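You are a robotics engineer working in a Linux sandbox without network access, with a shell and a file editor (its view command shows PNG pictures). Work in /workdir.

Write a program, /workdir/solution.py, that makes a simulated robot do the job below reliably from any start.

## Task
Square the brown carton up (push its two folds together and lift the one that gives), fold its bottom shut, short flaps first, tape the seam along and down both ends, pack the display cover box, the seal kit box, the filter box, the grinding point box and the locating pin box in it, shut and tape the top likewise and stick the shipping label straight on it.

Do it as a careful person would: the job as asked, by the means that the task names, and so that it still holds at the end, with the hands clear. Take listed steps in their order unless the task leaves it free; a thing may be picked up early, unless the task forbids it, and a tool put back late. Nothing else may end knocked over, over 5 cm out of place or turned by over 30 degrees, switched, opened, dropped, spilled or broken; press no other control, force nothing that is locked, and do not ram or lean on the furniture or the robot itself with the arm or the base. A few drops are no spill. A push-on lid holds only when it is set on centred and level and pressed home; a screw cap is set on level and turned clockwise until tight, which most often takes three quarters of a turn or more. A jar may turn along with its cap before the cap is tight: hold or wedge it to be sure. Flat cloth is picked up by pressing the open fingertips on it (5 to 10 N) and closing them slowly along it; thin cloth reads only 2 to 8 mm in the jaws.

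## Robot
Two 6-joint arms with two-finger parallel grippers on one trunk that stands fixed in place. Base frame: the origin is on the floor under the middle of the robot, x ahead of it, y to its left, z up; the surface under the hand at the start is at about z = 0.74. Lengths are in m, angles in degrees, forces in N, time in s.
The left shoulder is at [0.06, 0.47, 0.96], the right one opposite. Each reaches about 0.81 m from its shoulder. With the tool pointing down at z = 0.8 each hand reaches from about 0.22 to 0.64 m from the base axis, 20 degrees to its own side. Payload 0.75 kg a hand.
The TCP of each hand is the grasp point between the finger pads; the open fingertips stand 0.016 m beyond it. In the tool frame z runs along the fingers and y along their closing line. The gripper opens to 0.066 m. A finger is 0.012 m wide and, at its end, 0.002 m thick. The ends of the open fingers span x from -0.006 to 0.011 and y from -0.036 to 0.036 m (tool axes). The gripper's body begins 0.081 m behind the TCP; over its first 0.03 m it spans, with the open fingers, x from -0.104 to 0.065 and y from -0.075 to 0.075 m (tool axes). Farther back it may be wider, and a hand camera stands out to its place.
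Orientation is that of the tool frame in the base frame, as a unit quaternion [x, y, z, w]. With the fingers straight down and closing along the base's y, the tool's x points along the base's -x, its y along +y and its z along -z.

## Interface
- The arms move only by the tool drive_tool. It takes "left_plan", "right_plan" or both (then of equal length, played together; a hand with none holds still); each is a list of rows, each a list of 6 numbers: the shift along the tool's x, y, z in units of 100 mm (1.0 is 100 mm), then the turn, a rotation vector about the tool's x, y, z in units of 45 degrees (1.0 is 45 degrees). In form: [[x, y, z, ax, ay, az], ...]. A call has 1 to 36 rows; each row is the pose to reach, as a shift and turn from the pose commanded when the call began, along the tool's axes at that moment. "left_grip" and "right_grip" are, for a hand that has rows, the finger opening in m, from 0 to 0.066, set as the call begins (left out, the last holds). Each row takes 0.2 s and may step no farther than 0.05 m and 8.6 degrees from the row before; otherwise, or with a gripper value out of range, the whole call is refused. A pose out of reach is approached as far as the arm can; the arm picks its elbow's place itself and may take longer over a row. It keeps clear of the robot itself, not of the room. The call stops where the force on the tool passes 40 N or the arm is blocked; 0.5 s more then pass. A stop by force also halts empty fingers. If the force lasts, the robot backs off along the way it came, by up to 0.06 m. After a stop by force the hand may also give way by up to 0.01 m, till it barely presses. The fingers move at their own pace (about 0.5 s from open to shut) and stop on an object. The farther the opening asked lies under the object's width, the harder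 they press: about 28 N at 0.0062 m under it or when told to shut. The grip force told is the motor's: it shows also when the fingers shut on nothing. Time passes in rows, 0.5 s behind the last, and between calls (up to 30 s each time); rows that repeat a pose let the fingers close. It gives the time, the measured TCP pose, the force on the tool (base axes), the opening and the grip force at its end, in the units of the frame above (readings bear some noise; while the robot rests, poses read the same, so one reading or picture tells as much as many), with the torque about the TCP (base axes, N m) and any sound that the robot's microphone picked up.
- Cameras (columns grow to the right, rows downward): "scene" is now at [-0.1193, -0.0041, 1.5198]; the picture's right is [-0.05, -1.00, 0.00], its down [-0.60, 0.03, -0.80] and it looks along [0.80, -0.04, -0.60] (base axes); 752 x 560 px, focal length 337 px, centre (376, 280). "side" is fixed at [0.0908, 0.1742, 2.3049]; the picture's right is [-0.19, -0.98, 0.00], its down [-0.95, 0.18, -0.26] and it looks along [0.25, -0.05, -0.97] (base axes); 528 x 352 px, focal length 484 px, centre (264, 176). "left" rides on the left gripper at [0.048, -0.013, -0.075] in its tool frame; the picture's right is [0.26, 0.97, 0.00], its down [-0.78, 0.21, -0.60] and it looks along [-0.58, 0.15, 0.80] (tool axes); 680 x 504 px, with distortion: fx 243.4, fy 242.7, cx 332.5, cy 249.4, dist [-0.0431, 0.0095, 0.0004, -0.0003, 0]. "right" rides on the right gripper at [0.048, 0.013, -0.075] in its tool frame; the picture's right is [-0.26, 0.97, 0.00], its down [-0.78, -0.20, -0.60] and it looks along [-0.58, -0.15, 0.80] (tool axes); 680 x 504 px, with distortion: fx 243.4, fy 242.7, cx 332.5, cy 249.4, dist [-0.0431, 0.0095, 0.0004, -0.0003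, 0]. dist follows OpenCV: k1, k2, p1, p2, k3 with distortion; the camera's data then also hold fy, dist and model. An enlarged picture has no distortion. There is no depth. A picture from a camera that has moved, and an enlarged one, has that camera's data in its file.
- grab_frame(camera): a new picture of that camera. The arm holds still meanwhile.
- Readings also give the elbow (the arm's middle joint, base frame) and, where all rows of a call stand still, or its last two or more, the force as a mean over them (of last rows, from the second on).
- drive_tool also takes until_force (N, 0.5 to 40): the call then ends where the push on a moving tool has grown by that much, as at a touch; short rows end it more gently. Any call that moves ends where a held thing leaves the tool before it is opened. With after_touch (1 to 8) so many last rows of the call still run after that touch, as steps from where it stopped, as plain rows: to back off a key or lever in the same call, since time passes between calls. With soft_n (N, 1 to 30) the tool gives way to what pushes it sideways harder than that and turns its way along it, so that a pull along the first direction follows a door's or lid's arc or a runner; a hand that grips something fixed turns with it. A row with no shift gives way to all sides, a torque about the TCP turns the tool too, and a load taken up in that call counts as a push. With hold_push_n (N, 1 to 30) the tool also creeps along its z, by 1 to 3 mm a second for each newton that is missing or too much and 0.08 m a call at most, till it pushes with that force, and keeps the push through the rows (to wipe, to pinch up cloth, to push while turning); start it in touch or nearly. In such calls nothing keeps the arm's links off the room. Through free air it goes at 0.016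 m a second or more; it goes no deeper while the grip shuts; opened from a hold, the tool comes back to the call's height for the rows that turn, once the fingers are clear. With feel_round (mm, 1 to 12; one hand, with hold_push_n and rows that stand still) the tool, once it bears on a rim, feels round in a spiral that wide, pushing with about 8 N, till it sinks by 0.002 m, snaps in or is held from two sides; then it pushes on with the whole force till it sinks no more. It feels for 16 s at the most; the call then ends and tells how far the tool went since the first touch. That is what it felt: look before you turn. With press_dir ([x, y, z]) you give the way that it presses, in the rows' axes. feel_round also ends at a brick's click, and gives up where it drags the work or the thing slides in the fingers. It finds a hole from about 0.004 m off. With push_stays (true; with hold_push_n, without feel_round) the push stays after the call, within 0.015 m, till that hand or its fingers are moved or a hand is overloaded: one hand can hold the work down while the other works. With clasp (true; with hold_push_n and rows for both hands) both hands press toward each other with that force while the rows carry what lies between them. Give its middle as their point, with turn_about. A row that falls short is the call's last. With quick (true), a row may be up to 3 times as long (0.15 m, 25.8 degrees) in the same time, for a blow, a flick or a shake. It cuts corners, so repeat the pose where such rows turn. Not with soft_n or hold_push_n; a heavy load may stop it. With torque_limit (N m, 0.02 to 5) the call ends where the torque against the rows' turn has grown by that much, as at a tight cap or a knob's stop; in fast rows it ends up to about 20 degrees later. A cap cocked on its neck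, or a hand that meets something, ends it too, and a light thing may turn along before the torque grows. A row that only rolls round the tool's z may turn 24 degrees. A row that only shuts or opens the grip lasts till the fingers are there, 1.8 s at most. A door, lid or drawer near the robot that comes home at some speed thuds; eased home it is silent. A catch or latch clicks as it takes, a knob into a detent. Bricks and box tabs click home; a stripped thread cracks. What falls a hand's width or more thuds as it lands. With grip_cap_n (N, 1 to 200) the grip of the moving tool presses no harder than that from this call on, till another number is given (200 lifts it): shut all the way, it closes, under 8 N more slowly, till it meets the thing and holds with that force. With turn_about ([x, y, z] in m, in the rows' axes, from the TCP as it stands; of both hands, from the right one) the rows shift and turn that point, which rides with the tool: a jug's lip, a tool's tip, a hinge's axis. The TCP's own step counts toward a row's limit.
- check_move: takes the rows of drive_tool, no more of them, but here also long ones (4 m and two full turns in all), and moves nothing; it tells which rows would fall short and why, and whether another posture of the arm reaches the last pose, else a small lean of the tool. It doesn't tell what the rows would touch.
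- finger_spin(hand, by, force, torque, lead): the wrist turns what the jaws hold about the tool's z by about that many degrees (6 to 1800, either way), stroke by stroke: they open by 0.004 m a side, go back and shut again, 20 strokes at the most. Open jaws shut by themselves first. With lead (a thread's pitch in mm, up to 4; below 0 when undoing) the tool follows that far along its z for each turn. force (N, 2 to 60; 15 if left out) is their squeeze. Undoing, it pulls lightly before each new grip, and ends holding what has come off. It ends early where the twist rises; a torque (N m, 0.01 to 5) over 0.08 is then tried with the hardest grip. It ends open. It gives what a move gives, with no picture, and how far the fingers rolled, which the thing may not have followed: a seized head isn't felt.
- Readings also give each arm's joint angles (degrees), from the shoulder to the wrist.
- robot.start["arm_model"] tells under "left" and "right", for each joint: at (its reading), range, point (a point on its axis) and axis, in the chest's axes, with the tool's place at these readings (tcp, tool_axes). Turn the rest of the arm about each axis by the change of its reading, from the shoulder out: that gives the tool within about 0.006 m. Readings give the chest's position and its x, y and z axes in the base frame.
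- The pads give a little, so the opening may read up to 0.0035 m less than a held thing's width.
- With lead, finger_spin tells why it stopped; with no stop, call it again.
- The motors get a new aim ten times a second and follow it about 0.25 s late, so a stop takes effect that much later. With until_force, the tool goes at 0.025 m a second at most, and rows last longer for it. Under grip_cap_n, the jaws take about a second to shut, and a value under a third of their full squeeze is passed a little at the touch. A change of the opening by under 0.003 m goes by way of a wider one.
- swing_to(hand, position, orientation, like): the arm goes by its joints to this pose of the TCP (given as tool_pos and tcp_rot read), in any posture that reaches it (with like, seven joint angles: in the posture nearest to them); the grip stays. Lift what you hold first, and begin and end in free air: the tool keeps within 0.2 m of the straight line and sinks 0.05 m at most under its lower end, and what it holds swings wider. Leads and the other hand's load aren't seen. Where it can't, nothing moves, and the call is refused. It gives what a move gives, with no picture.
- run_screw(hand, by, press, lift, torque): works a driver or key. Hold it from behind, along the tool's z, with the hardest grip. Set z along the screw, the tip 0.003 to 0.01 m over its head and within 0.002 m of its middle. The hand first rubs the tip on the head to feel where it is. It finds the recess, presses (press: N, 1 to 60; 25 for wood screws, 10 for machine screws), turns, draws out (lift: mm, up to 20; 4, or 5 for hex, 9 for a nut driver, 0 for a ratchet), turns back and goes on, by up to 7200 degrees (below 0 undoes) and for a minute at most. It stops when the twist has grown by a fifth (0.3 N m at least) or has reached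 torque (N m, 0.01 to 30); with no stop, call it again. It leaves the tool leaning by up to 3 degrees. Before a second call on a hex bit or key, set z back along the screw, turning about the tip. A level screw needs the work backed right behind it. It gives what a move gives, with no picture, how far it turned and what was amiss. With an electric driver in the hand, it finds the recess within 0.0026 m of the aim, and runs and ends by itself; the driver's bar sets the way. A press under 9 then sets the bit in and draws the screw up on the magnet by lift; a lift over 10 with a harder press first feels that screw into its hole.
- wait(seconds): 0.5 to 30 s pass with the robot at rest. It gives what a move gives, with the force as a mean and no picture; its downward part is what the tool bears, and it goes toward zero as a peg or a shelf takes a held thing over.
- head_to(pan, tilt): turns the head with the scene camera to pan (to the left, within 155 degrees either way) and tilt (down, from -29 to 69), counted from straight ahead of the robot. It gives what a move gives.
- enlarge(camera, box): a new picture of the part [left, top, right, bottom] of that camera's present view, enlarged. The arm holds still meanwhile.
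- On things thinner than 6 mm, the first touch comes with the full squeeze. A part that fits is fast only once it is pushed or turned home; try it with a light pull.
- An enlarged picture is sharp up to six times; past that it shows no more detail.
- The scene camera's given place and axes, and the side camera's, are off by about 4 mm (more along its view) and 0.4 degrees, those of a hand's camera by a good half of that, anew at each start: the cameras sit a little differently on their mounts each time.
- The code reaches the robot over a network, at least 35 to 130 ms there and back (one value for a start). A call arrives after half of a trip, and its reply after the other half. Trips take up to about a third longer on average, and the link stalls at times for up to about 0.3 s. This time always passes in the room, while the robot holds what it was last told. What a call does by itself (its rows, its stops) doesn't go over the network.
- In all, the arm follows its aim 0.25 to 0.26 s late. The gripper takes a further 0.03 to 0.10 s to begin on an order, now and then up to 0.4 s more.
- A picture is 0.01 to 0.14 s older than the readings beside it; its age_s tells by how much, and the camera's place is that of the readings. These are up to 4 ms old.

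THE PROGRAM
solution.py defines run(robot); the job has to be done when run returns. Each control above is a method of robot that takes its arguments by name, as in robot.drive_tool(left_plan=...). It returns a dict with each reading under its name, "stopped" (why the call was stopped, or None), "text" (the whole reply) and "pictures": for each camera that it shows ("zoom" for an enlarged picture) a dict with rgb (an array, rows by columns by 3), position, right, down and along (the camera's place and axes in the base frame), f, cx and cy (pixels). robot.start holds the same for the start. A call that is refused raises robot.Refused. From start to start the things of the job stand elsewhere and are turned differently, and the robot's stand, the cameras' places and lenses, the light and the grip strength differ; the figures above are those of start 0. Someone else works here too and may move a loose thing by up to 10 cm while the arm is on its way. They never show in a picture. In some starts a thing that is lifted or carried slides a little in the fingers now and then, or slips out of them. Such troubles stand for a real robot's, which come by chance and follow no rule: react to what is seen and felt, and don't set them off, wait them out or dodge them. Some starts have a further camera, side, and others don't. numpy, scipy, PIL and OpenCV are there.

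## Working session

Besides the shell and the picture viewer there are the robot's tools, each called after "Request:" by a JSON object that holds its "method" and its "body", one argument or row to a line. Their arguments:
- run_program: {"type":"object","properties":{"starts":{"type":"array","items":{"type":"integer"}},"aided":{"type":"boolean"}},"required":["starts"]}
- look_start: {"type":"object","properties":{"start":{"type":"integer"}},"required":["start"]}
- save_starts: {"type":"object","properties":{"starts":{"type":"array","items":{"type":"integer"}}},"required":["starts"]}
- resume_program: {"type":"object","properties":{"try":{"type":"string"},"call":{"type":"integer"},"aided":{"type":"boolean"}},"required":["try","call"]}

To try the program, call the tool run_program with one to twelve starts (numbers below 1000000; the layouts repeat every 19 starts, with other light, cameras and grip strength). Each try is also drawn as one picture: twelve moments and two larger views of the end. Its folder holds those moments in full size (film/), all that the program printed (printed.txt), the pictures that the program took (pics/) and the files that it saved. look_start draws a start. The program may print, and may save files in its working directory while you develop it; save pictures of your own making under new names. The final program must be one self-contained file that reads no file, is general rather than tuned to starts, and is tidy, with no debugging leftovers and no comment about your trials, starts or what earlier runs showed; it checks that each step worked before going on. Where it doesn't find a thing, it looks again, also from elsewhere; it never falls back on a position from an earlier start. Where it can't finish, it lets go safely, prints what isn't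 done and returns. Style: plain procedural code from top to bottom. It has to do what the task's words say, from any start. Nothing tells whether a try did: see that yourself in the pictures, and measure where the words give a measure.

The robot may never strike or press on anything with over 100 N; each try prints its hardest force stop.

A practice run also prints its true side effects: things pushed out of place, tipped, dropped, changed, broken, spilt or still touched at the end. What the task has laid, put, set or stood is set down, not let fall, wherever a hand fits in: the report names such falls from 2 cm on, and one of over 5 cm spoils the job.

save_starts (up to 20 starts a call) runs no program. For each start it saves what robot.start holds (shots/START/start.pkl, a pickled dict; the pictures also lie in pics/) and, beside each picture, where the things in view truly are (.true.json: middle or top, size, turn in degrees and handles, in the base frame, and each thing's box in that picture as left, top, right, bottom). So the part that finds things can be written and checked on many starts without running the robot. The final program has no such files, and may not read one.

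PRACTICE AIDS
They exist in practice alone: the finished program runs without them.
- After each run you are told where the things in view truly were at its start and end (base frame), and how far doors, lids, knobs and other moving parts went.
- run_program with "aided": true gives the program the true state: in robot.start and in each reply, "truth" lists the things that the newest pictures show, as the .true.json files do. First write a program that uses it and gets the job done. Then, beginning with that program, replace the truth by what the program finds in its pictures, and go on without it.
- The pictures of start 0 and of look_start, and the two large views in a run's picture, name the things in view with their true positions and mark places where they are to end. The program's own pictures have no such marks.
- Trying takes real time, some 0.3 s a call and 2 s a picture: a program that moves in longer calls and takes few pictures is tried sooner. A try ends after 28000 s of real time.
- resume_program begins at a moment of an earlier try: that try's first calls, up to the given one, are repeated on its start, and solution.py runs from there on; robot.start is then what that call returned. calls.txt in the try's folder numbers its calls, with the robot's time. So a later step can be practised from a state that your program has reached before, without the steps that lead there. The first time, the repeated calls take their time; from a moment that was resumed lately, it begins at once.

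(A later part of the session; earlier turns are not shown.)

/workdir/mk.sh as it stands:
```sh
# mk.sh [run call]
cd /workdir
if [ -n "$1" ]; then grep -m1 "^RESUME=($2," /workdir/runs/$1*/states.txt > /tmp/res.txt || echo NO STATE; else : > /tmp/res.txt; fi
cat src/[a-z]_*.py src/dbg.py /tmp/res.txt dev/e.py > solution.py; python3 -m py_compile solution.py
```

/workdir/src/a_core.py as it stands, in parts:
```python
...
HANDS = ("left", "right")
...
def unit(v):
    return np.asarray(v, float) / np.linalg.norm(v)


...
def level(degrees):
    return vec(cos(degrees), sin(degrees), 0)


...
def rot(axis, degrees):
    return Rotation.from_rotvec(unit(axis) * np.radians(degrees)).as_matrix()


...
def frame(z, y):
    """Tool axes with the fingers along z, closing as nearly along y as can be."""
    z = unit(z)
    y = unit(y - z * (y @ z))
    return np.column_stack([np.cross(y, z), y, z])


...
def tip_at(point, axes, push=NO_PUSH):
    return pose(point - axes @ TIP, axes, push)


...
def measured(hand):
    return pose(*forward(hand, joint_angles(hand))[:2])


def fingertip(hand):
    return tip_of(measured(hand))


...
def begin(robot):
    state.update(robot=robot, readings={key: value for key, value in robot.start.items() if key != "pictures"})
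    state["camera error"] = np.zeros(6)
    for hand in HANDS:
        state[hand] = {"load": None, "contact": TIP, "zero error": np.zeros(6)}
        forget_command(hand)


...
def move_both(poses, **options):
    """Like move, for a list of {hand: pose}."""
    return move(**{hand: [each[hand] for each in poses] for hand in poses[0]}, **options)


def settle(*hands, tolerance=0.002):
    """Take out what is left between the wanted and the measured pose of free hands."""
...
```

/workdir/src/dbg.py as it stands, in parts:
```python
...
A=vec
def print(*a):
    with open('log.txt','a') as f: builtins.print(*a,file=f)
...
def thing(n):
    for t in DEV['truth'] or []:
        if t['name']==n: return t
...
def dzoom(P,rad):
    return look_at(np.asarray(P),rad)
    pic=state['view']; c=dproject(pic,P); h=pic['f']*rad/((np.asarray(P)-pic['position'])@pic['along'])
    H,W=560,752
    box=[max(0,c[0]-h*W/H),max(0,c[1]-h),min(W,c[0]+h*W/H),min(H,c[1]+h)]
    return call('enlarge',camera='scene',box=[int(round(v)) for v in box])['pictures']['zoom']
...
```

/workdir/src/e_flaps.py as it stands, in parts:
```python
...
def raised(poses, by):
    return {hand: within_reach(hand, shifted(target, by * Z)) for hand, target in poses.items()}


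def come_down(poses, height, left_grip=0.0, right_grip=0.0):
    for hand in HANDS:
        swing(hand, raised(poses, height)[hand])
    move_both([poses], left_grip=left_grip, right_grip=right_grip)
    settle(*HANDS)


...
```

Request:
{"method": "run_program", "body": {
  "starts": [2,5,9,11],
  "aided": true
}}

```text
start 2: the program crashed; ended at 210 s after 161 calls; force stops 3, the hardest at 48 N; side effects: none; picture: runs/054_start2/film.png
truly, at the start (base frame, m): brown carton middle [0.465, 0.125, 0.742], turned -90.0 degrees; display cover box middle [0.344, 0.31, 0.752], turned -98.0 degrees; brown carton inside top [0.42, 0.125, 0.818], turned -90.0 degrees; seal kit box middle [0.67, 0.221, 0.752], turned -18.0 degrees; filter box middle [0.489, 0.428, 0.758], turned -147.0 degrees; grinding point box middle [0.357, 0.568, 0.751], turned 152.0 degrees; locating pin box middle [0.484, -0.443, 0.754], turned -180.0 degrees; shipping label middle [0.6, 0.37, 0.815], turned -90.0 degrees; brown carton back bottom flap middle [0.376, -0.025, 0.751], turned to 0.0 degrees (shut 90.0, open 0.0); brown carton back wall middle [0.465, -0.025, 0.751], turned to 178.0 degrees (shut 90.0, open 0.0); brown carton front bottom flap middle [0.376, 0.125, 0.742], turned to 0.0 degrees (shut 90.0, open 0.0); brown carton left bottom flap middle [0.38, 0.16, 0.748], turned to 0.0 degrees (shut 90.0, open 0.0); brown carton left wall middle [0.465, 0.16, 0.748], turned to 2.0 degrees (shut 90.0, open 0.0); brown carton back top flap middle [0.554, -0.025, 0.751], turned to 0.0 degrees (shut 90.0, open 0.0); label feeder middle [0.626, 0.37, 0.777], turned -90.0 degrees; brown carton front top flap middle [0.554, 0.125, 0.742], turned to 0.0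 degrees (shut 90.0, open 0.0)
truly, at the end (base frame, m): brown carton middle [0.484, 0.106, 0.742], turned -88.0 degrees; display cover box middle [0.344, 0.31, 0.752], turned -98.0 degrees; brown carton inside top [0.439, 0.104, 0.819], turned -88.0 degrees; seal kit box middle [0.67, 0.221, 0.752], turned -18.0 degrees; filter box middle [0.489, 0.428, 0.758], turned -147.0 degrees; grinding point box middle [0.357, 0.568, 0.751], turned 152.0 degrees; locating pin box middle [0.484, -0.443, 0.754], turned -180.0 degrees; shipping label middle [0.6, 0.37, 0.815], turned -90.0 degrees; brown carton left bottom flap middle [0.398, 0.138, 0.748], turned to 0.1 degrees (shut 90.0, open 0.0); brown carton front bottom flap middle [0.395, 0.103, 0.742], turned to 0.1 degrees (shut 90.0, open 0.0); brown carton right bottom flap middle [0.406, -0.082, 0.744], turned to -0.1 degrees (shut 90.0, open 0.0); brown carton back bottom flap middle [0.401, -0.047, 0.751], turned to 0.1 degrees (shut 90.0, open 0.0); brown carton left wall middle [0.483, 0.141, 0.748], turned to 2.0 degrees (shut 90.0, open 0.0); red tape gun middle [0.507, -0.265, 0.769], turned -12.0 degrees; brown carton back wall middle [0.49, -0.044, 0.751], turned to 178.0 degrees (shut 90.0, open 0.0); brown carton left top flap middle [0.567, 0.144, 0.748], turned to 0.1 degrees (shut 90.0, open 0.0)
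truly, parts that move: brown carton back bottom flap turns from 90 (shut) to 0 (open) degrees: 0 at the start, 0 to 1.7 on the way, 0.1 at the end; brown carton back wall turns from 90 (shut) to 0 (open) degrees: 178 at the start, 178 to 178 on the way, 178 at the end; brown carton front bottom flap turns from 90 (shut) to 0 (open) degrees: 0 at the start, -0.8 to 0.6 on the way, 0.1 at the end; brown carton left bottom flap turns from 90 (shut) to 0 (open) degrees: 0 at the start, -0.2 to 1 on the way, 0.1 at the end; brown carton left wall turns from 90 (shut) to 0 (open) degrees: 2 at the start, 2 to 2 on the way, 2 at the end; brown carton back top flap turns from 90 (shut) to 0 (open) degrees: 0 at the start, 0 to 0.5 on the way, 0.2 at the end; brown carton front top flap turns from 90 (shut) to 0 (open) degrees: 0 at the start, 0 to 0.2 on the way, 0.2 at the end; brown carton left top flap turns from 90 (shut) to 0 (open) degrees: 0 at the start, 0 to 0.1 on the way, 0.1 at the end
Traceback (most recent call last):
  File "solution.py", line 1345, in run
    square_up(); mark('square')
    ~~~~~~~~~^^
  File "solution.py", line 833, in square_up
    raise Trouble("the carton does not open")
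<run_path>.Trouble: the carton does not open

start 5: the program crashed; ended at 222 s after 165 calls; force stops 0; side effects: none; picture: runs/054_start5/film.png
truly, at the start (base frame, m): brown carton middle [0.395, 0.077, 0.742], turned -82.0 degrees; display cover box middle [0.472, 0.318, 0.752], turned -164.0 degrees; brown carton inside top [0.351, 0.07, 0.818], turned -82.0 degrees; seal kit box middle [0.377, 0.444, 0.752], turned 110.0 degrees; filter box middle [0.346, 0.322, 0.758], turned 103.0 degrees; grinding point box middle [0.402, 0.533, 0.751], turned 24.0 degrees; locating pin box middle [0.341, -0.448, 0.754], turned -9.0 degrees; shipping label middle [0.682, 0.29, 0.815], turned -117.0 degrees; brown carton back bottom flap middle [0.328, -0.084, 0.751], turned to 0.0 degrees (shut 90.0, open 0.0); brown carton back wall middle [0.416, -0.072, 0.751], turned to 178.0 degrees (shut 90.0, open 0.0); brown carton front bottom flap middle [0.307, 0.064, 0.742], turned to 0.0 degrees (shut 90.0, open 0.0); brown carton left bottom flap middle [0.306, 0.099, 0.748], turned to 0.0 degrees (shut 90.0, open 0.0); brown carton left wall middle [0.39, 0.111, 0.748], turned to 2.0 degrees (shut 90.0, open 0.0); brown carton back top flap middle [0.504, -0.059, 0.751], turned to 0.0 degrees (shut 90.0, open 0.0); brown carton front top flap middle [0.483, 0.09, 0.742], turned to 0.0 degrees (shut 90.0, open 0.0); brown carton left top flap middle [0.474, 0.124, 0.748], turned to 0.0 degrees (shut 90.0, open 0.0)
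truly, at the end (base frame, m): brown carton middle [0.435, 0.137, 0.742], turned -86.0 degrees; display cover box middle [0.472, 0.32, 0.752], turned -165.0 degrees; brown carton inside top [0.391, 0.134, 0.819], turned -86.0 degrees; seal kit box middle [0.377, 0.444, 0.752], turned 110.0 degrees; filter box middle [0.346, 0.322, 0.758], turned 103.0 degrees; grinding point box middle [0.402, 0.533, 0.751], turned 24.0 degrees; locating pin box middle [0.341, -0.448, 0.754], turned -9.0 degrees; shipping label middle [0.682, 0.29, 0.815], turned -117.0 degrees; brown carton right wall middle [0.45, -0.048, 0.744], turned to 2.0 degrees (shut 90.0, open 0.0); brown carton back wall middle [0.447, -0.012, 0.751], turned to 178.0 degrees (shut 90.0, open 0.0); brown carton left wall middle [0.433, 0.172, 0.748], turned to 2.0 degrees (shut 90.0, open 0.0); brown carton right bottom flap middle [0.365, -0.054, 0.744], turned to -0.1 degrees (shut 90.0, open 0.0); brown carton back top flap middle [0.536, -0.005, 0.751], turned to 0.4 degrees (shut 90.0, open 0.0); brown carton back bottom flap middle [0.359, -0.019, 0.751], turned to 0.5 degrees (shut 90.0, open 0.0); brown carton left bottom flap middle [0.348, 0.165, 0.748], turned to 0.3 degrees (shut 90.0, open 0.0); brown carton left top flap middle [0.517, 0.179, 0.748], turned to -0.0 degrees (shut 90.0, open 0.0)
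truly, parts that move: brown carton back bottom flap turns from 90 (shut) to 0 (open) degrees: 0 at the start, 0 to 0.6 on the way, 0.5 at the end; brown carton back wall turns from 90 (shut) to 0 (open) degrees: 178 at the start, 178 to 178 on the way, 178 at the end; brown carton front bottom flap turns from 90 (shut) to 0 (open) degrees: 0 at the start, -0.1 to 0.2 on the way, -0.1 at the end; brown carton left bottom flap turns from 90 (shut) to 0 (open) degrees: 0 at the start, 0 to 0.3 on the way, 0.3 at the end; brown carton left wall turns from 90 (shut) to 0 (open) degrees: 2 at the start, 2 to 2 on the way, 2 at the end; brown carton back top flap turns from 90 (shut) to 0 (open) degrees: 0 at the start, 0 to 0.5 on the way, 0.4 at the end; brown carton front top flap turns from 90 (shut) to 0 (open) degrees: 0 at the start, 0 to 0.6 on the way, 0.3 at the end; brown carton left top flap turns from 90 (shut) to 0 (open) degrees: 0 at the start, -0.2 to 0.2 on the way, -0 at the end
Traceback (most recent call last):
  File "solution.py", line 1345, in run
    square_up(); mark('square')
    ~~~~~~~~~^^
  File "solution.py", line 833, in square_up
    raise Trouble("the carton does not open")
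<run_path>.Trouble: the carton does not open

start 9: the program crashed; ended at 230 s after 170 calls; force stops 4, the hardest at 41 N; side effects: none; picture: runs/054_start9/film.png
truly, at the start (base frame, m): brown carton middle [0.365, 0.125, 0.742], turned -90.0 degrees; display cover box middle [0.272, 0.505, 0.752], turned -140.0 degrees; brown carton inside top [0.32, 0.125, 0.818], turned -90.0 degrees; seal kit box middle [0.482, 0.479, 0.752], turned 111.0 degrees; filter box middle [0.377, 0.296, 0.758], turned -62.0 degrees; grinding point box middle [0.383, 0.47, 0.751], turned 166.0 degrees; locating pin box middle [0.348, -0.465, 0.754], turned 28.0 degrees; shipping label middle [0.5, 0.37, 0.815], turned -90.0 degrees; brown carton back bottom flap middle [0.276, -0.025, 0.751], turned to 0.0 degrees (shut 90.0, open 0.0); brown carton back wall middle [0.365, -0.025, 0.751], turned to 178.0 degrees (shut 90.0, open 0.0); brown carton front bottom flap middle [0.276, 0.125, 0.742], turned to 0.0 degrees (shut 90.0, open 0.0); label feeder middle [0.526, 0.37, 0.777], turned -90.0 degrees; brown carton left bottom flap middle [0.28, 0.16, 0.748], turned to 0.0 degrees (shut 90.0, open 0.0); brown carton back top flap middle [0.454, -0.025, 0.751], turned to 0.0 degrees (shut 90.0, open 0.0); brown carton left wall middle [0.365, 0.16, 0.748], turned to 2.0 degrees (shut 90.0, open 0.0); brown carton front top flap middle [0.454, 0.125, 0.742], turned to 0.0 degrees (shut 90.0, open 0.0)
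truly, at the end (base frame, m): brown carton middle [0.399, 0.073, 0.742], turned -91.0 degrees; display cover box middle [0.272, 0.505, 0.752], turned -140.0 degrees; brown carton inside top [0.355, 0.073, 0.819], turned -91.0 degrees; seal kit box middle [0.482, 0.479, 0.752], turned 111.0 degrees; filter box middle [0.375, 0.303, 0.758], turned -64.0 degrees; grinding point box middle [0.383, 0.47, 0.751], turned 166.0 degrees; locating pin box middle [0.348, -0.465, 0.754], turned 28.0 degrees; shipping label middle [0.5, 0.37, 0.815], turned -90.0 degrees; red tape gun middle [0.39, -0.271, 0.769], turned -10.0 degrees; brown carton right wall middle [0.398, -0.112, 0.744], turned to 2.0 degrees (shut 90.0, open 0.0); brown carton left wall middle [0.4, 0.108, 0.748], turned to 2.0 degrees (shut 90.0, open 0.0); brown carton back wall middle [0.398, -0.077, 0.751], turned to 178.0 degrees (shut 90.0, open 0.0); brown carton right top flap middle [0.483, -0.113, 0.744], turned to 0.2 degrees (shut 90.0, open 0.0); brown carton left top flap middle [0.485, 0.107, 0.748], turned to -0.0 degrees (shut 90.0, open 0.0); brown carton right bottom flap middle [0.313, -0.111, 0.744], turned to -0.2 degrees (shut 90.0, open 0.0); brown carton left bottom flap middle [0.315, 0.109, 0.748], turned to -0.0 degrees (shut 90.0, open 0.0)
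truly, parts that move: brown carton back bottom flap turns from 90 (shut) to 0 (open) degrees: 0 at the start, 0 to 0.8 on the way, 0.6 at the end; brown carton back wall turns from 90 (shut) to 0 (open) degrees: 178 at the start, 177.9 to 178.2 on the way, 178 at the end; brown carton front bottom flap turns from 90 (shut) to 0 (open) degrees: 0 at the start, 0 to 1 on the way, 0.1 at the end; brown carton left bottom flap turns from 90 (shut) to 0 (open) degrees: 0 at the start, -0.6 to 0 on the way, -0 at the end; brown carton back top flap turns from 90 (shut) to 0 (open) degrees: 0 at the start, 0 to 0.5 on the way, 0.2 at the end; brown carton left wall turns from 90 (shut) to 0 (open) degrees: 2 at the start, 1.8 to 2.1 on the way, 2 at the end; brown carton front top flap turns from 90 (shut) to 0 (open) degrees: 0 at the start, -0.1 to 0.4 on the way, 0.4 at the end; brown carton left top flap turns from 90 (shut) to 0 (open) degrees: 0 at the start, 0 to 0.2 on the way, -0 at the end
Traceback (most recent call last):
  File "solution.py", line 1345, in run
    square_up(); mark('square')
    ~~~~~~~~~^^
  File "solution.py", line 833, in square_up
    raise Trouble("the carton does not open")
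<run_path>.Trouble: the carton does not open

start 11: the program crashed; ended at 68 s after 65 calls; force stops 0; side effects: none; picture: runs/054_start11/film.png
truly, at the start (base frame, m): brown carton middle [0.39, 0.129, 0.742], turned -109.0 degrees; display cover box middle [0.257, 0.438, 0.752], turned -25.0 degrees; brown carton inside top [0.348, 0.144, 0.818], turned -109.0 degrees; seal kit box middle [0.412, 0.317, 0.752], turned -158.0 degrees; filter box middle [0.385, 0.464, 0.758], turned 51.0 degrees; grinding point box middle [0.244, 0.567, 0.751], turned 132.0 degrees; locating pin box middle [0.292, -0.447, 0.754], turned -122.0 degrees; shipping label middle [0.5, 0.37, 0.815], turned -90.0 degrees; brown carton back bottom flap middle [0.257, 0.017, 0.751], turned to 0.0 degrees (shut 90.0, open 0.0); brown carton back wall middle [0.341, -0.012, 0.751], turned to 178.0 degrees (shut 90.0, open 0.0); brown carton back top flap middle [0.424, -0.042, 0.751], turned to 0.0 degrees (shut 90.0, open 0.0); brown carton front bottom flap middle [0.306, 0.159, 0.742], turned to 0.0 degrees (shut 90.0, open 0.0); brown carton left bottom flap middle [0.322, 0.191, 0.748], turned to 0.0 degrees (shut 90.0, open 0.0); label feeder middle [0.526, 0.37, 0.777], turned -90.0 degrees; brown carton left wall middle [0.402, 0.162, 0.748], turned to 2.0 degrees (shut 90.0, open 0.0); brown carton front top flap middle [0.474, 0.1, 0.742], turned to 0.0 degrees (shut 90.0, open 0.0)
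truly, at the end (base frame, m): brown carton middle [0.39, 0.129, 0.742], turned -109.0 degrees; display cover box middle [0.257, 0.438, 0.752], turned -25.0 degrees; brown carton inside top [0.348, 0.144, 0.818], turned -109.0 degrees; seal kit box middle [0.412, 0.317, 0.752], turned -158.0 degrees; filter box middle [0.385, 0.464, 0.758], turned 51.0 degrees; grinding point box middle [0.244, 0.567, 0.751], turned 132.0 degrees; locating pin box middle [0.292, -0.447, 0.754], turned -122.0 degrees; shipping label middle [0.5, 0.37, 0.815], turned -90.0 degrees; label feeder middle [0.526, 0.37, 0.777], turned -90.0 degrees; red tape gun middle [0.389, -0.276, 0.769], turned 10.0 degrees
truly, parts that move: brown carton back bottom flap turns from 90 (shut) to 0 (open) degrees: 0 at the start, 0 to 0 on the way, 0 at the end; brown carton back wall turns from 90 (shut) to 0 (open) degrees: 178 at the start, 178 to 178 on the way, 178 at the end; brown carton back top flap turns from 90 (shut) to 0 (open) degrees: 0 at the start, 0 to 0 on the way, 0 at the end; brown carton front bottom flap turns from 90 (shut) to 0 (open) degrees: 0 at the start, 0 to 0 on the way, 0 at the end; brown carton left bottom flap turns from 90 (shut) to 0 (open) degrees: 0 at the start, 0 to 0 on the way, 0 at the end; brown carton left wall turns from 90 (shut) to 0 (open) degrees: 2 at the start, 2 to 2 on the way, 2 at the end; brown carton front top flap turns from 90 (shut) to 0 (open) degrees: 0 at the start, 0 to 0 on the way, 0 at the end; brown carton left top flap turns from 90 (shut) to 0 (open) degrees: 0 at the start, 0 to 0 on the way, 0 at the end
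Traceback (most recent call last):
  File "solution.py", line 1345, in run
    square_up(); mark('square')
    ~~~~~~~~~^^
  File "solution.py", line 825, in square_up
    found = search("carton", find_flat_carton)
  File "solution.py", line 525, in search
    raise Trouble(f"the {name} is not to be seen")
<run_path>.Trouble: the carton is not to be seen
```

```bash
cd /workdir; for s in 5 11; do echo "### $s"; cut -c1-190 runs/054_start$s/log.txt; tail -c 600 runs/054_start$s/printed.txt; done
```

```text
### 5
calib 18 {'left': array([ 0.7709,  0.0224, -0.1273, -1.8423, -1.2946,  0.    ]), 'right': array([-2.7812, -0.3535,  0.1988,  6.7497,  0.0464,  0.    ])} [-0.0045 -0.0018  0.0016  0.4652  0.1
MARK ready 53 t 61.4
[[0.22499999403953552, 0.7099999785423279], [0.22499999403953552, -0.7070000171661377], [0.6000000238418579, -0.7070000171661377], [0.6000000238418579, 0.7099999785423279]]
match [  0.4019   0.0774 -81.9796] 0.251
match [  0.4014   0.0775 -81.9176] 0.253
2 F0 l tip [0.384 0.19  0.742] err [-1.  0. -1.] rot [-0.  -0.  -0.4] F [-5.  3.  2.] w 0.0 q [ 36.  32. 109.  16.  32.  30.]
2 F0 r tip [ 0.436 -0.167  0.749] err [-0.  0. -1.] rot [-0.1 -0.   0.2] F [-4. -2.  2.] w 0.0301 q [ 26.  39.  97.  44.  43. -15.]
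2 F22 l tip [0.387 0.187 0.744] err [ 1. -3.  1.] rot [-0.1 -0.2  0.2] F [-6. 25.  0.] w 0.0 q [ 36.  32. 108.  16.  33.  32.]
2 F22 r tip [ 0.437 -0.164  0.749] err [ 1.  3. -0.] rot [ 0.  -0.1  0.2] F [  5. -20.  -4.] w 0.0339 q [ 27.  40.  97.  44.  43. -15.]
8 F22 l tip [0.387 0.187 0.745] err [ 2. -3.  2.] rot [-0.1 -0.1  0.2] F [-5. 24. -0.] w 0.0 q [ 36.  32. 108.  16.  33.  32.]
8 F22 r tip [ 0.437 -0.164  0.762] err [ 1.  1. -3.] rot [-0.1 -0.3  0.5] F [  8. -19.  -5.] w 0.0339 q [ 27.  38.  97.  43.  44. -13.]
14 F22 l tip [0.389 0.186 0.745] err [ 3. -4.  2.] rot [-0.3 -0.5 -0. ] F [-0. 20. -5.] w 0.0 q [ 36.  32. 108.  16.  33.  31.]
14 F22 r tip [ 0.436 -0.165  0.776] err [ 0. -2. -4.] rot [-0.3  0.2  0.4] F [  4. -23.  -4.] w 0.0339 q [ 27.  36.  97.  41.  45. -11.]
22 F22 l tip [0.389 0.184 0.746] err [ 3. -6.  3.] rot [-0.5 -0.6 -0. ] F [-3. 22. -7.] w 0.0 q [ 36.  32. 108.  16.  32.  31.]
22 F22 r tip [ 0.433 -0.155  0.799] err [-2.  2. -1.] rot [-0.1  0.1  0.5] F [  2. -22.  -1.] w 0.0326 q [28. 33. 96. 40. 47. -7.]
34 F14 l tip [0.389 0.184 0.742] err [ 2.  4. -1.] rot [ 0.4  0.2 -0.3] F [-0. 17.  2.] w 0.0 q [ 34.  32. 111.  29.  29.  17.]
34 F14 r tip [ 0.438 -0.148  0.82 ] err [ 6. -9. -3.] rot [-0.9 -0.2 -0.2] F [  0. -19.   1.] w 0.0314 q [28. 32. 95. 41. 49. -7.]
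45 F10 l tip [0.394 0.179 0.742] err [ 5.  9. -1.] rot [ 0.6 -0.1 -0.1] F [-2. 17.  6.] w 0.0 q [ 32.  32. 112.  43.  26.   2.]
45 F10 r tip [ 0.441 -0.147  0.843] err [  9. -12.  -2.] rot [-0.8 -0.6 -0.5] F [  2. -15.   1.] w 0.031 q [27. 30. 95. 44. 51. -8.]
STOP 67 drive_tool stopped in row 3 (right hand): the held thing left the tool; the commanded pose is now the measured one
  SHORT 67 ['stopped in row 3 (right hand): the held thing left the tool; the commanded pose is now the measured one']
65 F6 l tip [0.395 0.127 0.746] err [0. 0. 0.] rot [0. 0. 0.] F [-1.  0. -0.] w 0.0 q [ 34.  35. 111.  73.  27. -23.]
65 F6 r tip [ 0.425 -0.13   0.874] err [0. 0. 0.] rot [0. 0. 0.] F [0. 0. 0.] w 0.0301 q [ 27.  27.  96.  50.  55. -12.]
82 F6 l tip [0.407 0.086 0.758] err [ 7. -7. 15.] rot [-1.4 -1.5  0.2] F [-7.  8.  5.] w 0.0 q [ 38.  37. 104.  68.  26. -14.]
82 F6 r tip [ 0.432 -0.131  0.894] err [0. 8. 9.] rot [ 0.6 -0.8  0.4] F [ 6.  2. -2.] w 0.0301 q [ 25.  26.  96.  55.  56. -15.]
left off l tip [0.391 0.172 0.951] err [3. 0. 8.] rot [-0.9 -0.6  0.3] F [-1. -0. -4.] w 0.0 q [ 28.   6. 110.  39.  48.  15.]
left off r tip [ 0.434 -0.136  0.883] err [ 3. -4. -2.] rot [-0.3 -0.3 -0.2] F [0. 0. 1.] w 0.0298 q [ 25.  27.  96.  54.  56. -15.]
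 C=([0.408, 0.006, 0.797], -82.0, 30) Fbf=0.0 Ftf=0.4 bbf=-0.0 btf=-0.0 bw=178.0 lw=2.0 rbf=0.0
(95, 105, 115) l tip [0.392 0.173 0.952] err [4. 0. 9.] rot [-0.8 -0.7  0.3] F [ 1.  1. -3.] w 0.0 q [ 28.   6. 109.  38.  48.  15.]
(95, 105, 115) r tip [ 0.428 -0.076  0.869] err [ 6. -9. -4.] rot [-0.7  0.3 -0.7] F [-6. -5.  0.] w 0.0298 q [32. 32. 90. 55. 51. -9.]
 C=([0.403, 0.074, 0.792], -83.0, 28) Fbf=0.0 Ftf=0.4 bbf=-0.0 btf=-0.0 bw=178.0 ltf=-0.0 lw=2.0 rbf=0.0
(125, 133) l tip [0.392 0.173 0.952] err [4. 0. 9.] rot [-0.9 -0.8  0.3] F [ 1. -0. -2.] w 0.0 q [ 28.   5. 109.  39.  48.  15.]
(125, 133) r tip [ 0.434 -0.049  0.85 ] err [ 16. -12.   4.] rot [ 0.2 -0.6 -1.8] F [-4. -6.  5.] w 0.0326 q [34. 36. 87. 57. 48. -9.]
 C=([0.408, 0.109, 0.786], -83.0, 24) Fbf=0.0 Ftf=0.4 bbf=-0.0 btf=-0.0 bw=178.0 lbf=0.0 lw=2.0 rbf=0.0
STOP 77 drive_tool stopped in row 4 (right hand): the held thing left the tool; the commanded pose is now the measured one
  SHORT 77 ['stopped in row 4 (right hand): the held thing left the tool; the commanded pose is now the measured one']
back l tip [0.394 0.173 0.955] err [ 6.  1. 12.] rot [-0.9 -1.2  0.3] F [-1.  1. -0.] w 0.0 q [ 28.   5. 109.  38.  48.  15.]
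back r tip [ 0.428 -0.07   0.87 ] err [0. 0. 0.] rot [0. 0. 0.] F [-6. -4.  1.] w 0.0294 q [33. 32. 90. 55. 51. -9.]
 C=([0.399, 0.111, 0.786], -83.0, 24) bbf=-0.0 btf=-0.0 bw=178.0 lbf=0.0 ltf=-0.0 lw=2.0 rbf=0.0 rw=2.0
match [  0.432   -0.0466 -83.158   90.3496] 0.147
match [  0.4086   0.1082 -82.5006] 0.251
match [  0.4088   0.1044 -82.4913] 0.25
 C=([0.402, 0.103, 0.742], -82.0, 0) Ftf=0.1 bbf=0.5 btf=0.5 bw=178.0 lbf=0.2 ltf=0.2 lw=2.0 rbf=-0.1
2 F0 l tip [0.392 0.217 0.741] err [-1. -0. -2.] rot [ 0.2  0.2 -0.2] F [-4.  4.  2.] w 0.0 q [ 32.  31. 110.  17.  32.  25.]
2 F0 r tip [ 0.44  -0.14   0.748] err [-1.  0. -1.] rot [ 0.2 -0.1  0.1] F [-6. -3.  3.] w 0.0294 q [ 29.  42.  93.  44.  42. -11.]
2 F22 l tip [0.394 0.214 0.742] err [ 0. -2. -1.] rot [-0.1 -0.1  0.2] F [-2. 21. -4.] w 0.0 q [ 32.  31. 110.  18.  32.  26.]
2 F22 r tip [ 0.441 -0.138  0.749] err [-0.  3. -0.] rot [ 0.1  0.  -0.1] F [  2. -22.  -4.] w 0.033 q [ 29.  42.  92.  43.  43. -10.]
8 F22 l tip [0.394 0.215 0.743] err [ 0. -2. -0.] rot [ 0.1 -0.   0. ] F [-5. 22. -5.] w 0.0 q [ 32.  31. 110.  17.  32.  26.]
8 F22 r tip [ 0.442 -0.137  0.763] err [ 1.  2. -2.] rot [-0.1 -0.1 -0.1] F [  6. -19.  -5.] w 0.033 q [30. 40. 92. 42. 44. -8.]
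14 F22 l tip [0.395 0.214 0.744] err [ 1. -3.  1.] rot [-0.  -0.1  0. ] F [-2. 22. -5.] w 0.0 q [ 32.  31. 110.  17.  33.  26.]
14 F22 r tip [ 0.441 -0.137  0.777] err [ 0. -1. -3.] rot [-0.3 -0.   0.1] F [  5. -22.  -4.] w 0.033 q [30. 38. 92. 40. 45. -6.]
22 F22 l tip [0.396 0.211 0.745] err [ 2. -6.  2.] rot [-0.4 -0.5  0.2] F [-3. 20. -8.] w 0.0 q [ 33.  31. 110.  17.  32.  26.]
22 F22 r tip [ 0.436 -0.127  0.8  ] err [-3.  2.  0.] rot [-0.   0.1  0.6] F [  3. -22.  -1.] w 0.0326 q [31. 36. 92. 39. 47. -3.]
34 F14 l tip [0.4   0.211 0.743] err [ 5.  6. -0.] rot [ 0.6 -0.3 -0.2] F [ 0. 16. -0.] w 0.0 q [ 30.  31. 112.  30.  29.  12.]
34 F14 r tip [ 0.44  -0.123  0.819] err [ 2. -8. -4.] rot [-1.   0.1 -0.1] F [  1. -18.   1.] w 0.0314 q [30. 34. 91. 40. 49. -3.]
45 F10 l tip [0.403 0.201 0.742] err [ 5.  9. -1.] rot [ 0.7 -0.2  0.4] F [-1. 15.  1.] w 0.0 q [ 29.  32. 113.  44.  27.  -2.]
45 F10 r tip [ 0.446 -0.126  0.843] err [  8. -12.  -1.] rot [-0.9 -0.6 -0.4] F [  8. -11.   2.] w 0.0307 q [29. 32. 91. 43. 51. -4.]
65 F6 l tip [0.403 0.139 0.746] err [-1. -4.  3.] rot [-0.5 -0.1 -0.4] F [-4.  6.  2.] w 0.0 q [ 32.  35. 110.  71.  29. -24.]
65 F6 r tip [ 0.434 -0.119  0.873] err [-5.  8. -0.] rot [0.1 0.2 1. ] F [ 6.  1. -0.] w 0.0304 q [28. 29. 93. 49. 54. -9.]
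STOP 95 drive_tool stopped in row 3 (right hand): the held thing left the tool; the commanded pose is now the measured one
  SHORT 95 ['stopped in row 3 (right hand): the held thing left the tool; the commanded pose is now the measured one']
82 F6 l tip [0.405 0.129 0.744] err [0. 0. 0.] rot [0. 0. 0.] F [ 4. -3. -2.] w 0.0 q [ 33.  36. 109.  70.  28. -22.]
82 F6 r tip [ 0.434 -0.124  0.875] err [0. 0. 0.] rot [0. 0. 0.] F [-6. -4.  1.] w 0.0298 q [ 27.  29.  94.  51.  55. -11.]
left off l tip [0.394 0.209 0.953] err [-0.  1.  9.] rot [-0.9 -1.1  0.1] F [-1.  0. -4.] w 0.0 q [ 23.   3. 112.  41.  51.   7.]
left off r tip [ 0.437 -0.129  0.88 ] err [-3.  4. -6.] rot [-1.   0.5  0.8] F [ 5.  3. -2.] w 0.0298 q [ 26.  28.  94.  53.  57. -13.]
 C=([0.414, 0.024, 0.794], -82.0, 28) Fbf=-0.0 Ftf=0.5 bbf=0.5 btf=0.4 bw=178.0 lw=2.0 rbf=-0.1
(95, 105, 115) l tip [0.394 0.21  0.954] err [-0.  1. 10.] rot [-0.9 -1.1 -0.2] F [-1. -0. -3.] w 0.0 q [ 23.   3. 112.  40.  52.   7.]
(95, 105, 115) r tip [ 0.438 -0.073  0.867] err [ 6. -6. -6.] rot [-1.2  0.1 -0.4] F [-6. -4.  0.] w 0.0298 q [32. 34. 87. 53. 52. -7.]
 C=([0.411, 0.087, 0.79], -82.0, 26) Fbf=-0.0 Ftf=0.5 bbf=0.5 btf=0.4 bw=178.0 ltf=-0.1 lw=2.0 rbf=-0.1
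(125, 133) l tip [0.395 0.209 0.954] err [ 0.  1. 10.] rot [-0.9 -1.2 -0.2] F [-0. -0. -4.] w 0.0 q [ 23.   3. 112.  40.  52.   7.]
(125, 133) r tip [ 0.442 -0.046  0.847] err [14. -9.  1.] rot [-0.4 -1.  -1.3] F [-5. -6.  4.] w 0.0326 q [34. 38. 84. 55. 48. -7.]
 C=([0.415, 0.121, 0.784], -83.0, 22) Fbf=-0.0 Ftf=0.5 bbf=0.5 btf=0.4 bw=178.0 lbf=0.2 lw=2.0 rbf=-0.1
STOP 104 drive_tool stopped in row 4 (right hand): the held thing left the tool; the commanded pose is now the measured one
  SHORT 104 ['stopped in row 4 (right hand): the held thing left the tool; the commanded pose is now the measured one']
back l tip [0.396 0.209 0.957] err [ 2.  1. 13.] rot [-1.  -1.5 -0. ] F [ 0. -0.  0.] w 0.0 q [ 23.   3. 112.  40.  52.   7.]
back r tip [ 0.436 -0.066  0.868] err [0. 0. 0.] rot [0. 0. 0.] F [-6. -5.  0.] w 0.0294 q [33. 34. 87. 54. 51. -7.]
 C=([0.407, 0.117, 0.786], -83.0, 24) bbf=0.5 btf=0.4 bw=178.0 lbf=0.2 ltf=-0.1 lw=2.0 rbf=-0.1 rw=2.0
match [  0.4408  -0.0436 -83.1908  90.0467] 0.149
match [  0.4168   0.1069 -82.1926] 0.256
match [  0.4167   0.1067 -82.2874] 0.255
 C=([0.41, 0.106, 0.742], -82.0, 0) bbf=0.5 btf=0.3 bw=178.0 lbf=0.2 ltf=0.1 lw=2.0 rbf=-0.1
2 F0 l tip [0.4   0.22  0.743] err [-1.  1. -0.] rot [ 0.   0.1 -0.2] F [-5.  3.  2.] w 0.0 q [ 31.  31. 109.  17.  33.  25.]
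2 F0 r tip [ 0.451 -0.139  0.749] err [ 1. -1. -0.] rot [0.1 0.  0.1] F [-5. -4.  2.] w 0.0294 q [29. 43. 90. 42. 44. -9.]
2 F22 l tip [0.402 0.216 0.745] err [ 0. -3.  2.] rot [-0.3  0.1  0.1] F [-5. 23. -5.] w 0.0 q [ 31.  31. 109.  18.  33.  25.]
2 F22 r tip [ 0.451 -0.136  0.749] err [ 1.  2. -0.] rot [ 0.1 -0.   0.1] F [  5. -22.  -4.] w 0.033 q [29. 43. 90. 42. 44. -9.]
8 F22 l tip [0.401 0.216 0.745] err [-0. -3.  2.] rot [-0.2  0.2 -0.2] F [-6. 22. -5.] w 0.0 q [ 31.  31. 109.  17.  34.  25.]
8 F22 r tip [ 0.452 -0.135  0.764] err [ 2.  1. -1.] rot [-0.  -0.3  0.1] F [  8. -19.  -5.] w 0.0326 q [29. 41. 89. 41. 45. -7.]
14 F22 l tip [0.403 0.216 0.745] err [ 1. -3.  2.] rot [-0.1 -0.1  0.1] F [-2. 22. -6.] w 0.0 q [ 31.  31. 109.  17.  33.  25.]
14 F22 r tip [ 0.451 -0.134  0.777] err [ 2. -1. -3.] rot [-0.2 -0.1 -0.1] F [  5. -19.  -3.] w 0.033 q [29. 40. 89. 40. 46. -5.]
STOP 119 drive_tool stopped in row 2 (right hand): the arm was blocked (hand on something outside); the commanded pose is now the measured one
  SHORT 119 ['stopped in row 2 (right hand): the arm was blocked (hand on something outside); the commanded pose is now the measured one']
22 F22 l tip [0.403 0.214 0.747] err [0. 0. 0.] rot [0. 0. 0.] F [ 0. -1.  1.] w 0.0 q [ 32.  31. 108.  17.  34.  26.]
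22 F22 r tip [ 0.447 -0.128  0.79 ] err [0. 0. 0.] rot [0. 0. 0.] F [-2. -0.  1.] w 0.0323 q [30. 38. 89. 39. 48. -4.]
STOP 120 drive_tool stopped in row 3 (right hand): the held thing left the tool; the commanded pose is now the measured one
  SHORT 120 ['stopped in row 3 (right hand): the held thing left the tool; the commanded pose is now the measured one']
34 F14 l tip [0.408 0.19  0.76 ] err [0. 0. 0.] rot [0. 0. 0.] F [-1.  0.  4.] w 0.0 q [ 32.  30. 109.  26.  31.  17.]
34 F14 r tip [ 0.439 -0.099  0.821] err [0. 0. 0.] rot [0. 0. 0.] F [1. 0. 1.] w 0.0298 q [33. 36. 88. 41. 49. -2.]
45 F10 l tip [0.414 0.18  0.765] err [  9. -14.  22.] rot [-1.4 -2.2 -0.6] F [-2.  7. 15.] w 0.0 q [ 30.  30. 110.  43.  29.   0.]
45 F10 r tip [ 0.436 -0.1    0.844] err [-10.  12.  -0.] rot [ 0.1 -0.1  1.5] F [ 6. -1. -5.] w 0.0304 q [32. 34. 88. 43. 52. -3.]
65 F6 l tip [0.433 0.142 0.768] err [20. -2. 25.] rot [-1.8 -2.4  1.2] F [-8. 15. 20.] w 0.0 q [ 30.  34. 107.  68.  29. -21.]
65 F6 r tip [ 0.452 -0.13   0.872] err [ 3. -5. -1.] rot [-0.3 -0.3 -0.4] F [10. -3. -3.] w 0.0307 q [26. 30. 91. 48. 55. -9.]
82 F6 l tip [0.451 0.098 0.772] err [31.  5. 29.] rot [-2.4 -3.1  2.7] F [-3. 12. 14.] w 0.0 q [ 34.  38.  99.  63.  28. -10.]
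82 F6 r tip [ 0.459 -0.15   0.886] err [  8. -11.   1.] rot [-0.2 -0.3 -1. ] F [ 7. -2. -2.] w 0.0304 q [ 22.  29.  92.  53.  58. -14.]
left off l tip [0.41  0.172 0.95 ] err [ 2. -0.  7.] rot [-0.4 -0.8  0.4] F [-1. -0. -3.] w 0.0 q [ 27.   9. 105.  38.  50.  14.]
left off r tip [ 0.449 -0.14   0.875] err [  0.  -8. -11.] rot [-1.   0.8 -0.1] F [-3. -3.  0.] w 0.0298 q [ 24.  30.  92.  53.  57. -13.]
 C=([0.43, 0.048, 0.786], -85.0, 24) bbf=0.5 btf=0.2 bw=178.0 lbf=0.1 ltf=-0.1 lw=2.0 rbf=-0.1
(95, 105, 115) l tip [0.41  0.172 0.95 ] err [ 2. -0.  7.] rot [-0.4 -0.8  0.4] F [-0.  0. -4.] w 0.0 q [ 27.   9. 105.  38.  50.  14.]
(95, 105, 115) r tip [ 0.447 -0.081  0.862] err [  7. -14. -11.] rot [-1.1  0.4 -0.9] F [-6. -4.  1.] w 0.0298 q [30. 35. 86. 53. 53. -8.]
 C=([0.428, 0.112, 0.782], -85.0, 22) Fbf=0.1 bbf=0.5 btf=0.2 bw=178.0 lbf=0.1 lw=2.0 rbf=-0.1 rw=2.0
(125, 133) l tip [0.411 0.173 0.951] err [ 3. -0.  7.] rot [-0.4 -0.9  0.3] F [-0. -1. -4.] w 0.0 q [ 27.   9. 105.  38.  50.  14.]
(125, 133) r tip [ 0.449 -0.056  0.836] err [ 12. -18. -10.] rot [-1.2  0.2 -1.4] F [-7. -5.  1.] w 0.0298 q [33. 40. 83. 54. 50. -7.]
 C=([0.428, 0.143, 0.775], -85.0, 18) Fbf=0.1 bbf=0.5 btf=0.2 bw=178.0 lbf=0.1 lw=2.0 rbf=-0.1 rw=2.0
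back l tip [0.412 0.173 0.954] err [ 4. -0. 11.] rot [-0.6 -1.3  0.3] F [ 2. -0. -2.] w 0.0 q [ 27.   8. 105.  38.  50.  14.]
back r tip [ 0.451 -0.129  0.886] err [ 3. -4. -0.] rot [-0.2 -0.1 -0.5] F [ 6.  4. -3.] w 0.0294 q [ 25.  29.  91.  53.  57. -12.]
 C=([0.427, 0.14, 0.742], -86.0, 0) bbf=0.6 btf=0.5 bw=178.0 lbf=0.2 ltf=0.1 lw=2.0 rbf=-0.2
match [  0.448   -0.0094 -86.2181   4.    ] 0.135
match [  0.4345   0.1407 -86.1125] 0.256
match [  0.4338   0.1414 -85.9701] 0.26
 C=([0.427, 0.14, 0.742], -86.0, 0) Fbf=-0.0 Ftf=0.1 bw=178.0 lbf=0.2 ltf=0.1 lw=2.0 rbf=-0.2
2 F0 l tip [0.424 0.256 0.741] err [-2.  1. -2.] rot [0.3 0.2 0.2] F [-4.  3.  2.] w 0.0 q [ 25.  32. 108.  18.  36.  15.]
2 F0 r tip [ 0.454 -0.107  0.748] err [ 3. -2. -1.] rot [-0.   0.3 -0.4] F [-5. -4.  3.] w 0.0294 q [32. 45. 86. 41. 42. -1.]
2 F22 l tip [0.425 0.252 0.742] err [-1. -2. -1.] rot [-0.  -0.2  0.2] F [-0. 22. -5.] w 0.0 q [ 25.  32. 107.  18.  36.  15.]
2 F22 r tip [ 0.455 -0.102  0.751] err [4. 3. 2.] rot [ 0.2 -0.4 -0.2] F [  5. -20.  -4.] w 0.0333 q [33. 45. 86. 41. 42. -1.]
8 F22 l tip [0.424 0.252 0.743] err [-2. -3. -0.] rot [0.1 0.  0.1] F [-2. 22. -6.] w 0.0 q [ 25.  32. 107.  18.  36.  15.]
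8 F22 r tip [ 0.455 -0.102  0.765] err [ 3.  2. -0.] rot [ 0.1 -0.4  0. ] F [  8. -17.  -4.] w 0.033 q [33. 43. 86. 40. 43.  1.]
14 F22 l tip [0.424 0.251 0.743] err [-2. -3.  0.] rot [0.1 0.  0.1] F [-2. 21. -5.] w 0.0 q [ 25.  32. 107.  18.  36.  15.]
14 F22 r tip [ 0.453 -0.102  0.778] err [ 2. -1. -3.] rot [-0.3  0.2  0. ] F [  3. -20.  -4.] w 0.033 q [33. 42. 85. 38. 45.  3.]
22 F22 l tip [0.425 0.248 0.744] err [-1. -6.  1.] rot [-0.  -0.2 -0.2] F [-1. 21. -7.] w 0.0 q [ 26.  32. 107.  18.  36.  16.]
22 F22 r tip [ 0.45  -0.092  0.801] err [-1.  2.  1.] rot [-0.1  0.1  0.2] F [  2. -20.  -1.] w 0.0326 q [34. 39. 84. 36. 47.  7.]
34 F14 l tip [0.428 0.246 0.741] err [ 1.  5. -2.] rot [ 1.1 -0.3 -0.3] F [-0. 17. -0.] w 0.0 q [ 23.  33. 109.  28.  34.   4.]
34 F14 r tip [ 0.454 -0.089  0.819] err [ 5. -8. -3.] rot [-1.2 -0.4  0.2] F [ -1. -19.   1.] w 0.0314 q [33. 38. 84. 38. 48.  6.]
45 F10 l tip [0.431 0.236 0.741] err [ 3.  9. -2.] rot [ 0.9 -0.4  0.3] F [-0. 15.  0.] w 0.0 q [ 22.  33. 109.  41.  33.  -8.]
45 F10 r tip [ 0.459 -0.092  0.844] err [  9. -11.  -0.] rot [-0.9 -0.6 -0.7] F [ 6. -9.  2.] w 0.0307 q [32. 35. 85. 41. 49.  4.]
65 F6 l tip [0.428 0.166 0.745] err [-3. -5.  1.] rot [-0.2 -0.1 -0.2] F [-6.  5.  2.] w 0.0 q [ 26.  37. 106.  63.  34. -23.]
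65 F6 r tip [ 0.446 -0.093  0.872] err [-4.  7. -1.] rot [0.2 0.2 0.7] F [ 6.  3. -1.] w 0.0307 q [30. 31. 88. 49. 52. -3.]
STOP 151 drive_tool stopped in row 3 (right hand): the held thing left the tool; the commanded pose is now the measured one
  SHORT 151 ['stopped in row 3 (right hand): the held thing left the tool; the commanded pose is now the measured one']
82 F6 l tip [0.427 0.148 0.741] err [0. 0. 0.] rot [0. 0. 0.] F [ 5. -4. -3.] w 0.0 q [ 28.  39. 104.  63.  34. -21.]
82 F6 r tip [ 0.444 -0.1    0.876] err [0. 0. 0.] rot [0. 0. 0.] F [-6. -4.  0.] w 0.0301 q [30. 31. 90. 50. 52. -4.]
left off l tip [0.424 0.234 0.952] err [ 2.  6. 10.] rot [-1.1 -1.3  0.7] F [-1.  0. -3.] w 0.0 q [ 17.   8. 107.  41.  58.   0.]
left off r tip [ 0.451 -0.11   0.884] err [-0.  3. -2.] rot [-0.1 -0.5  0.5] F [ 6.  4. -3.] w 0.0301 q [ 27.  30.  91.  54.  53. -10.]
 C=([0.432, 0.051, 0.793], -85.0, 28) Fbf=-0.0 Ftf=0.6 bbf=0.6 btf=0.4 bw=178.0 rbf=-0.2 rw=2.0
(95, 105, 115) l tip [0.423 0.235 0.952] err [ 2.  7. 11.] rot [-0.9 -1.2  0.5] F [-0.  0. -4.] w 0.0 q [ 17.   8. 106.  40.  58.   1.]
(95, 105, 115) r tip [ 0.454 -0.054  0.867] err [ 7. -7. -5.] rot [-0.9 -0.2 -0.8] F [-7. -4.  1.] w 0.0301 q [33. 36. 83. 53. 49. -2.]
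 C=([0.434, 0.114, 0.789], -86.0, 25) Fbf=-0.0 Ftf=0.6 bbf=0.6 btf=0.4 bw=178.0 lw=2.0 rbf=-0.2 rw=2.0
(125, 133) l tip [0.424 0.234 0.953] err [ 2.  7. 11.] rot [-1.  -1.2  0.5] F [-0.  0. -4.] w 0.0 q [ 17.   8. 106.  40.  58.   1.]
(125, 133) r tip [ 0.459 -0.027  0.846] err [ 14. -11.  -0.] rot [-0.3 -0.5 -1.4] F [-6. -6.  3.] w 0.0317 q [35. 41. 78. 54. 47. -1.]
 C=([0.438, 0.148, 0.783], -86.0, 21) Ftf=0.6 bbf=0.6 btf=0.4 bw=178.0 lbf=0.2 lw=2.0 rbf=-0.2 rw=2.0
STOP 160 drive_tool stopped in row 4 (right hand): the held thing left the tool; the commanded pose is now the measured one
  SHORT 160 ['stopped in row 4 (right hand): the held thing left the tool; the commanded pose is now the measured one']
back l tip [0.425 0.234 0.956] err [ 3.  6. 14.] rot [-1.1 -1.6  0.5] F [-0.  0. -1.] w 0.0 q [ 17.   8. 106.  40.  58.   1.]
back r tip [ 0.455 -0.045  0.865] err [0. 0. 0.] rot [0. 0. 0.] F [-6. -5.  1.] w 0.0301 q [34. 37. 82. 53. 48. -2.]
 C=([0.434, 0.144, 0.784], -86.0, 23) bbf=0.6 btf=0.4 bw=178.0 lbf=0.2 ltf=-0.2 lw=2.0 rbf=-0.2 rw=2.0
match [  0.454   -0.0134 -86.5778   4.0024] 0.129
match [  0.4433   0.1376 -85.9919] 0.248
match [  0.4426   0.138  -85.8431] 0.253
 C=([0.435, 0.137, 0.742], -86.0, 0) Fbf=-0.1 bbf=0.5 btf=0.4 bw=178.0 lbf=0.3 ltf=-0.0 lw=2.0 rbf=-0.1
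Traceback (most recent call last):
  File "solution.py", line 1345, in run
    square_up(); mark('square')
    ~~~~~~~~~^^
  File "solution.py", line 833, in square_up
    raise Trouble("the carton does not open")
<run_path>.Trouble: the carton does not open
### 11
calib 18 {'left': array([ 1.0878,  0.1992, -0.0885, -0.6973, -0.8622,  0.    ]), 'right': array([-1.1825,  0.1147, -0.289 ,  1.077 ,  3.3195,  0.    ])} [ 0.0011  0.0049 -0.0052 -0.1121  0.5
MARK ready 53 t 61.2
[[0.1899999976158142, 0.75], [0.1940000057220459, -0.6610000133514404], [0.6029999852180481, -0.6600000262260437], [0.5989999771118164, 0.7509999871253967]]
match [  0.58     0.1003 -87.7528] 0.159
match [  0.5943   0.0998 -90.3455] 0.195
match [  0.58     0.1012 -88.3346] 0.168
match [  0.5929   0.1057 -90.3402] 0.201
match [  0.58     0.1001 -87.668 ] 0.152
match [  0.5958   0.1033 -90.4507] 0.198
Traceback (most recent call last):
  File "solution.py", line 1345, in run
    square_up(); mark('square')
    ~~~~~~~~~^^
  File "solution.py", line 825, in square_up
    found = search("carton", find_flat_carton)
  File "solution.py", line 525, in search
    raise Trouble(f"the {name} is not to be seen")
<run_path>.Trouble: the carton is not to be seen
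```

```bash
cd /workdir; cat > dev/e.py <<'EOF'
def run(robot):
    begin(robot); dzoom(A(0.41,0.05,0.74),0.2)
    for lt,lz,rt,rz in ((35,.742,30,.742),(12,.743,30,.748),(35,.742,0,.742),(35,.742,-12,.744),(35,.742,30,.748),(35,.7435,30,.751),(24,.742,10,.748)):
        c=thing('brown carton'); middle=A(*c['centre'][:2],0); along=level(c['yaw']); away=np.cross(Z,along)
        def at(gap,lift,F):
            RR=rot(away,rt)@frame(-Z,-along); l=middle-(0.111+gap)*along+lz*Z; r=middle+(0.261+gap-lift**2/0.74)*along+(rz+lift)*Z
            u=unit(l-r)
            return {'left':tip_at(l,rot(away,-lt)@frame(-Z,-along),-F*u),'right':tip_at(r+0.02*RR[:,1],RR,F*u)}
        come_down(raised(at(0.012,0,0),0.015),0.03,0,0.04); move_both([at(0.012,0,0)]); settle(*HANDS,tolerance=0.001)
        o=''
        for lift,F in ((0,0),(0,10),(0.02,10),(0.02,15),(0.02,20),(0.02,25),(0.04,25)):
            st=move_both([at(0,lift,F)],step=0.012)
            l,r=fingertip('left'),fingertip('right')-0.02*measured('right')[1][:,1]; d=np.linalg.norm(l-r)
            o+=' |%d %.0f,%.0f d%.0f%s'%(F,1000*(l[2]-.74),1000*(r[2]-.74),1000*d,'S' if st else '')
            if d<0.35 and F>0: break
        dzoom(A(0.41,0.05,0.76),0.22); w=thing('brown carton left wall'); print((lt,lz,rt,rz),o,w and w['now'])
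        move_both([at(0,0.005,4),at(0.012,0.005,0),raised(at(0.012,0,0),0.05)],step=0.012)
        dzoom(A(0.41,0.05,0.76),0.22); w=thing('brown carton left wall'); print('   after',w and w['now'])
EOF
./mk.sh 054_start5 53
```

```text
(no output)
```

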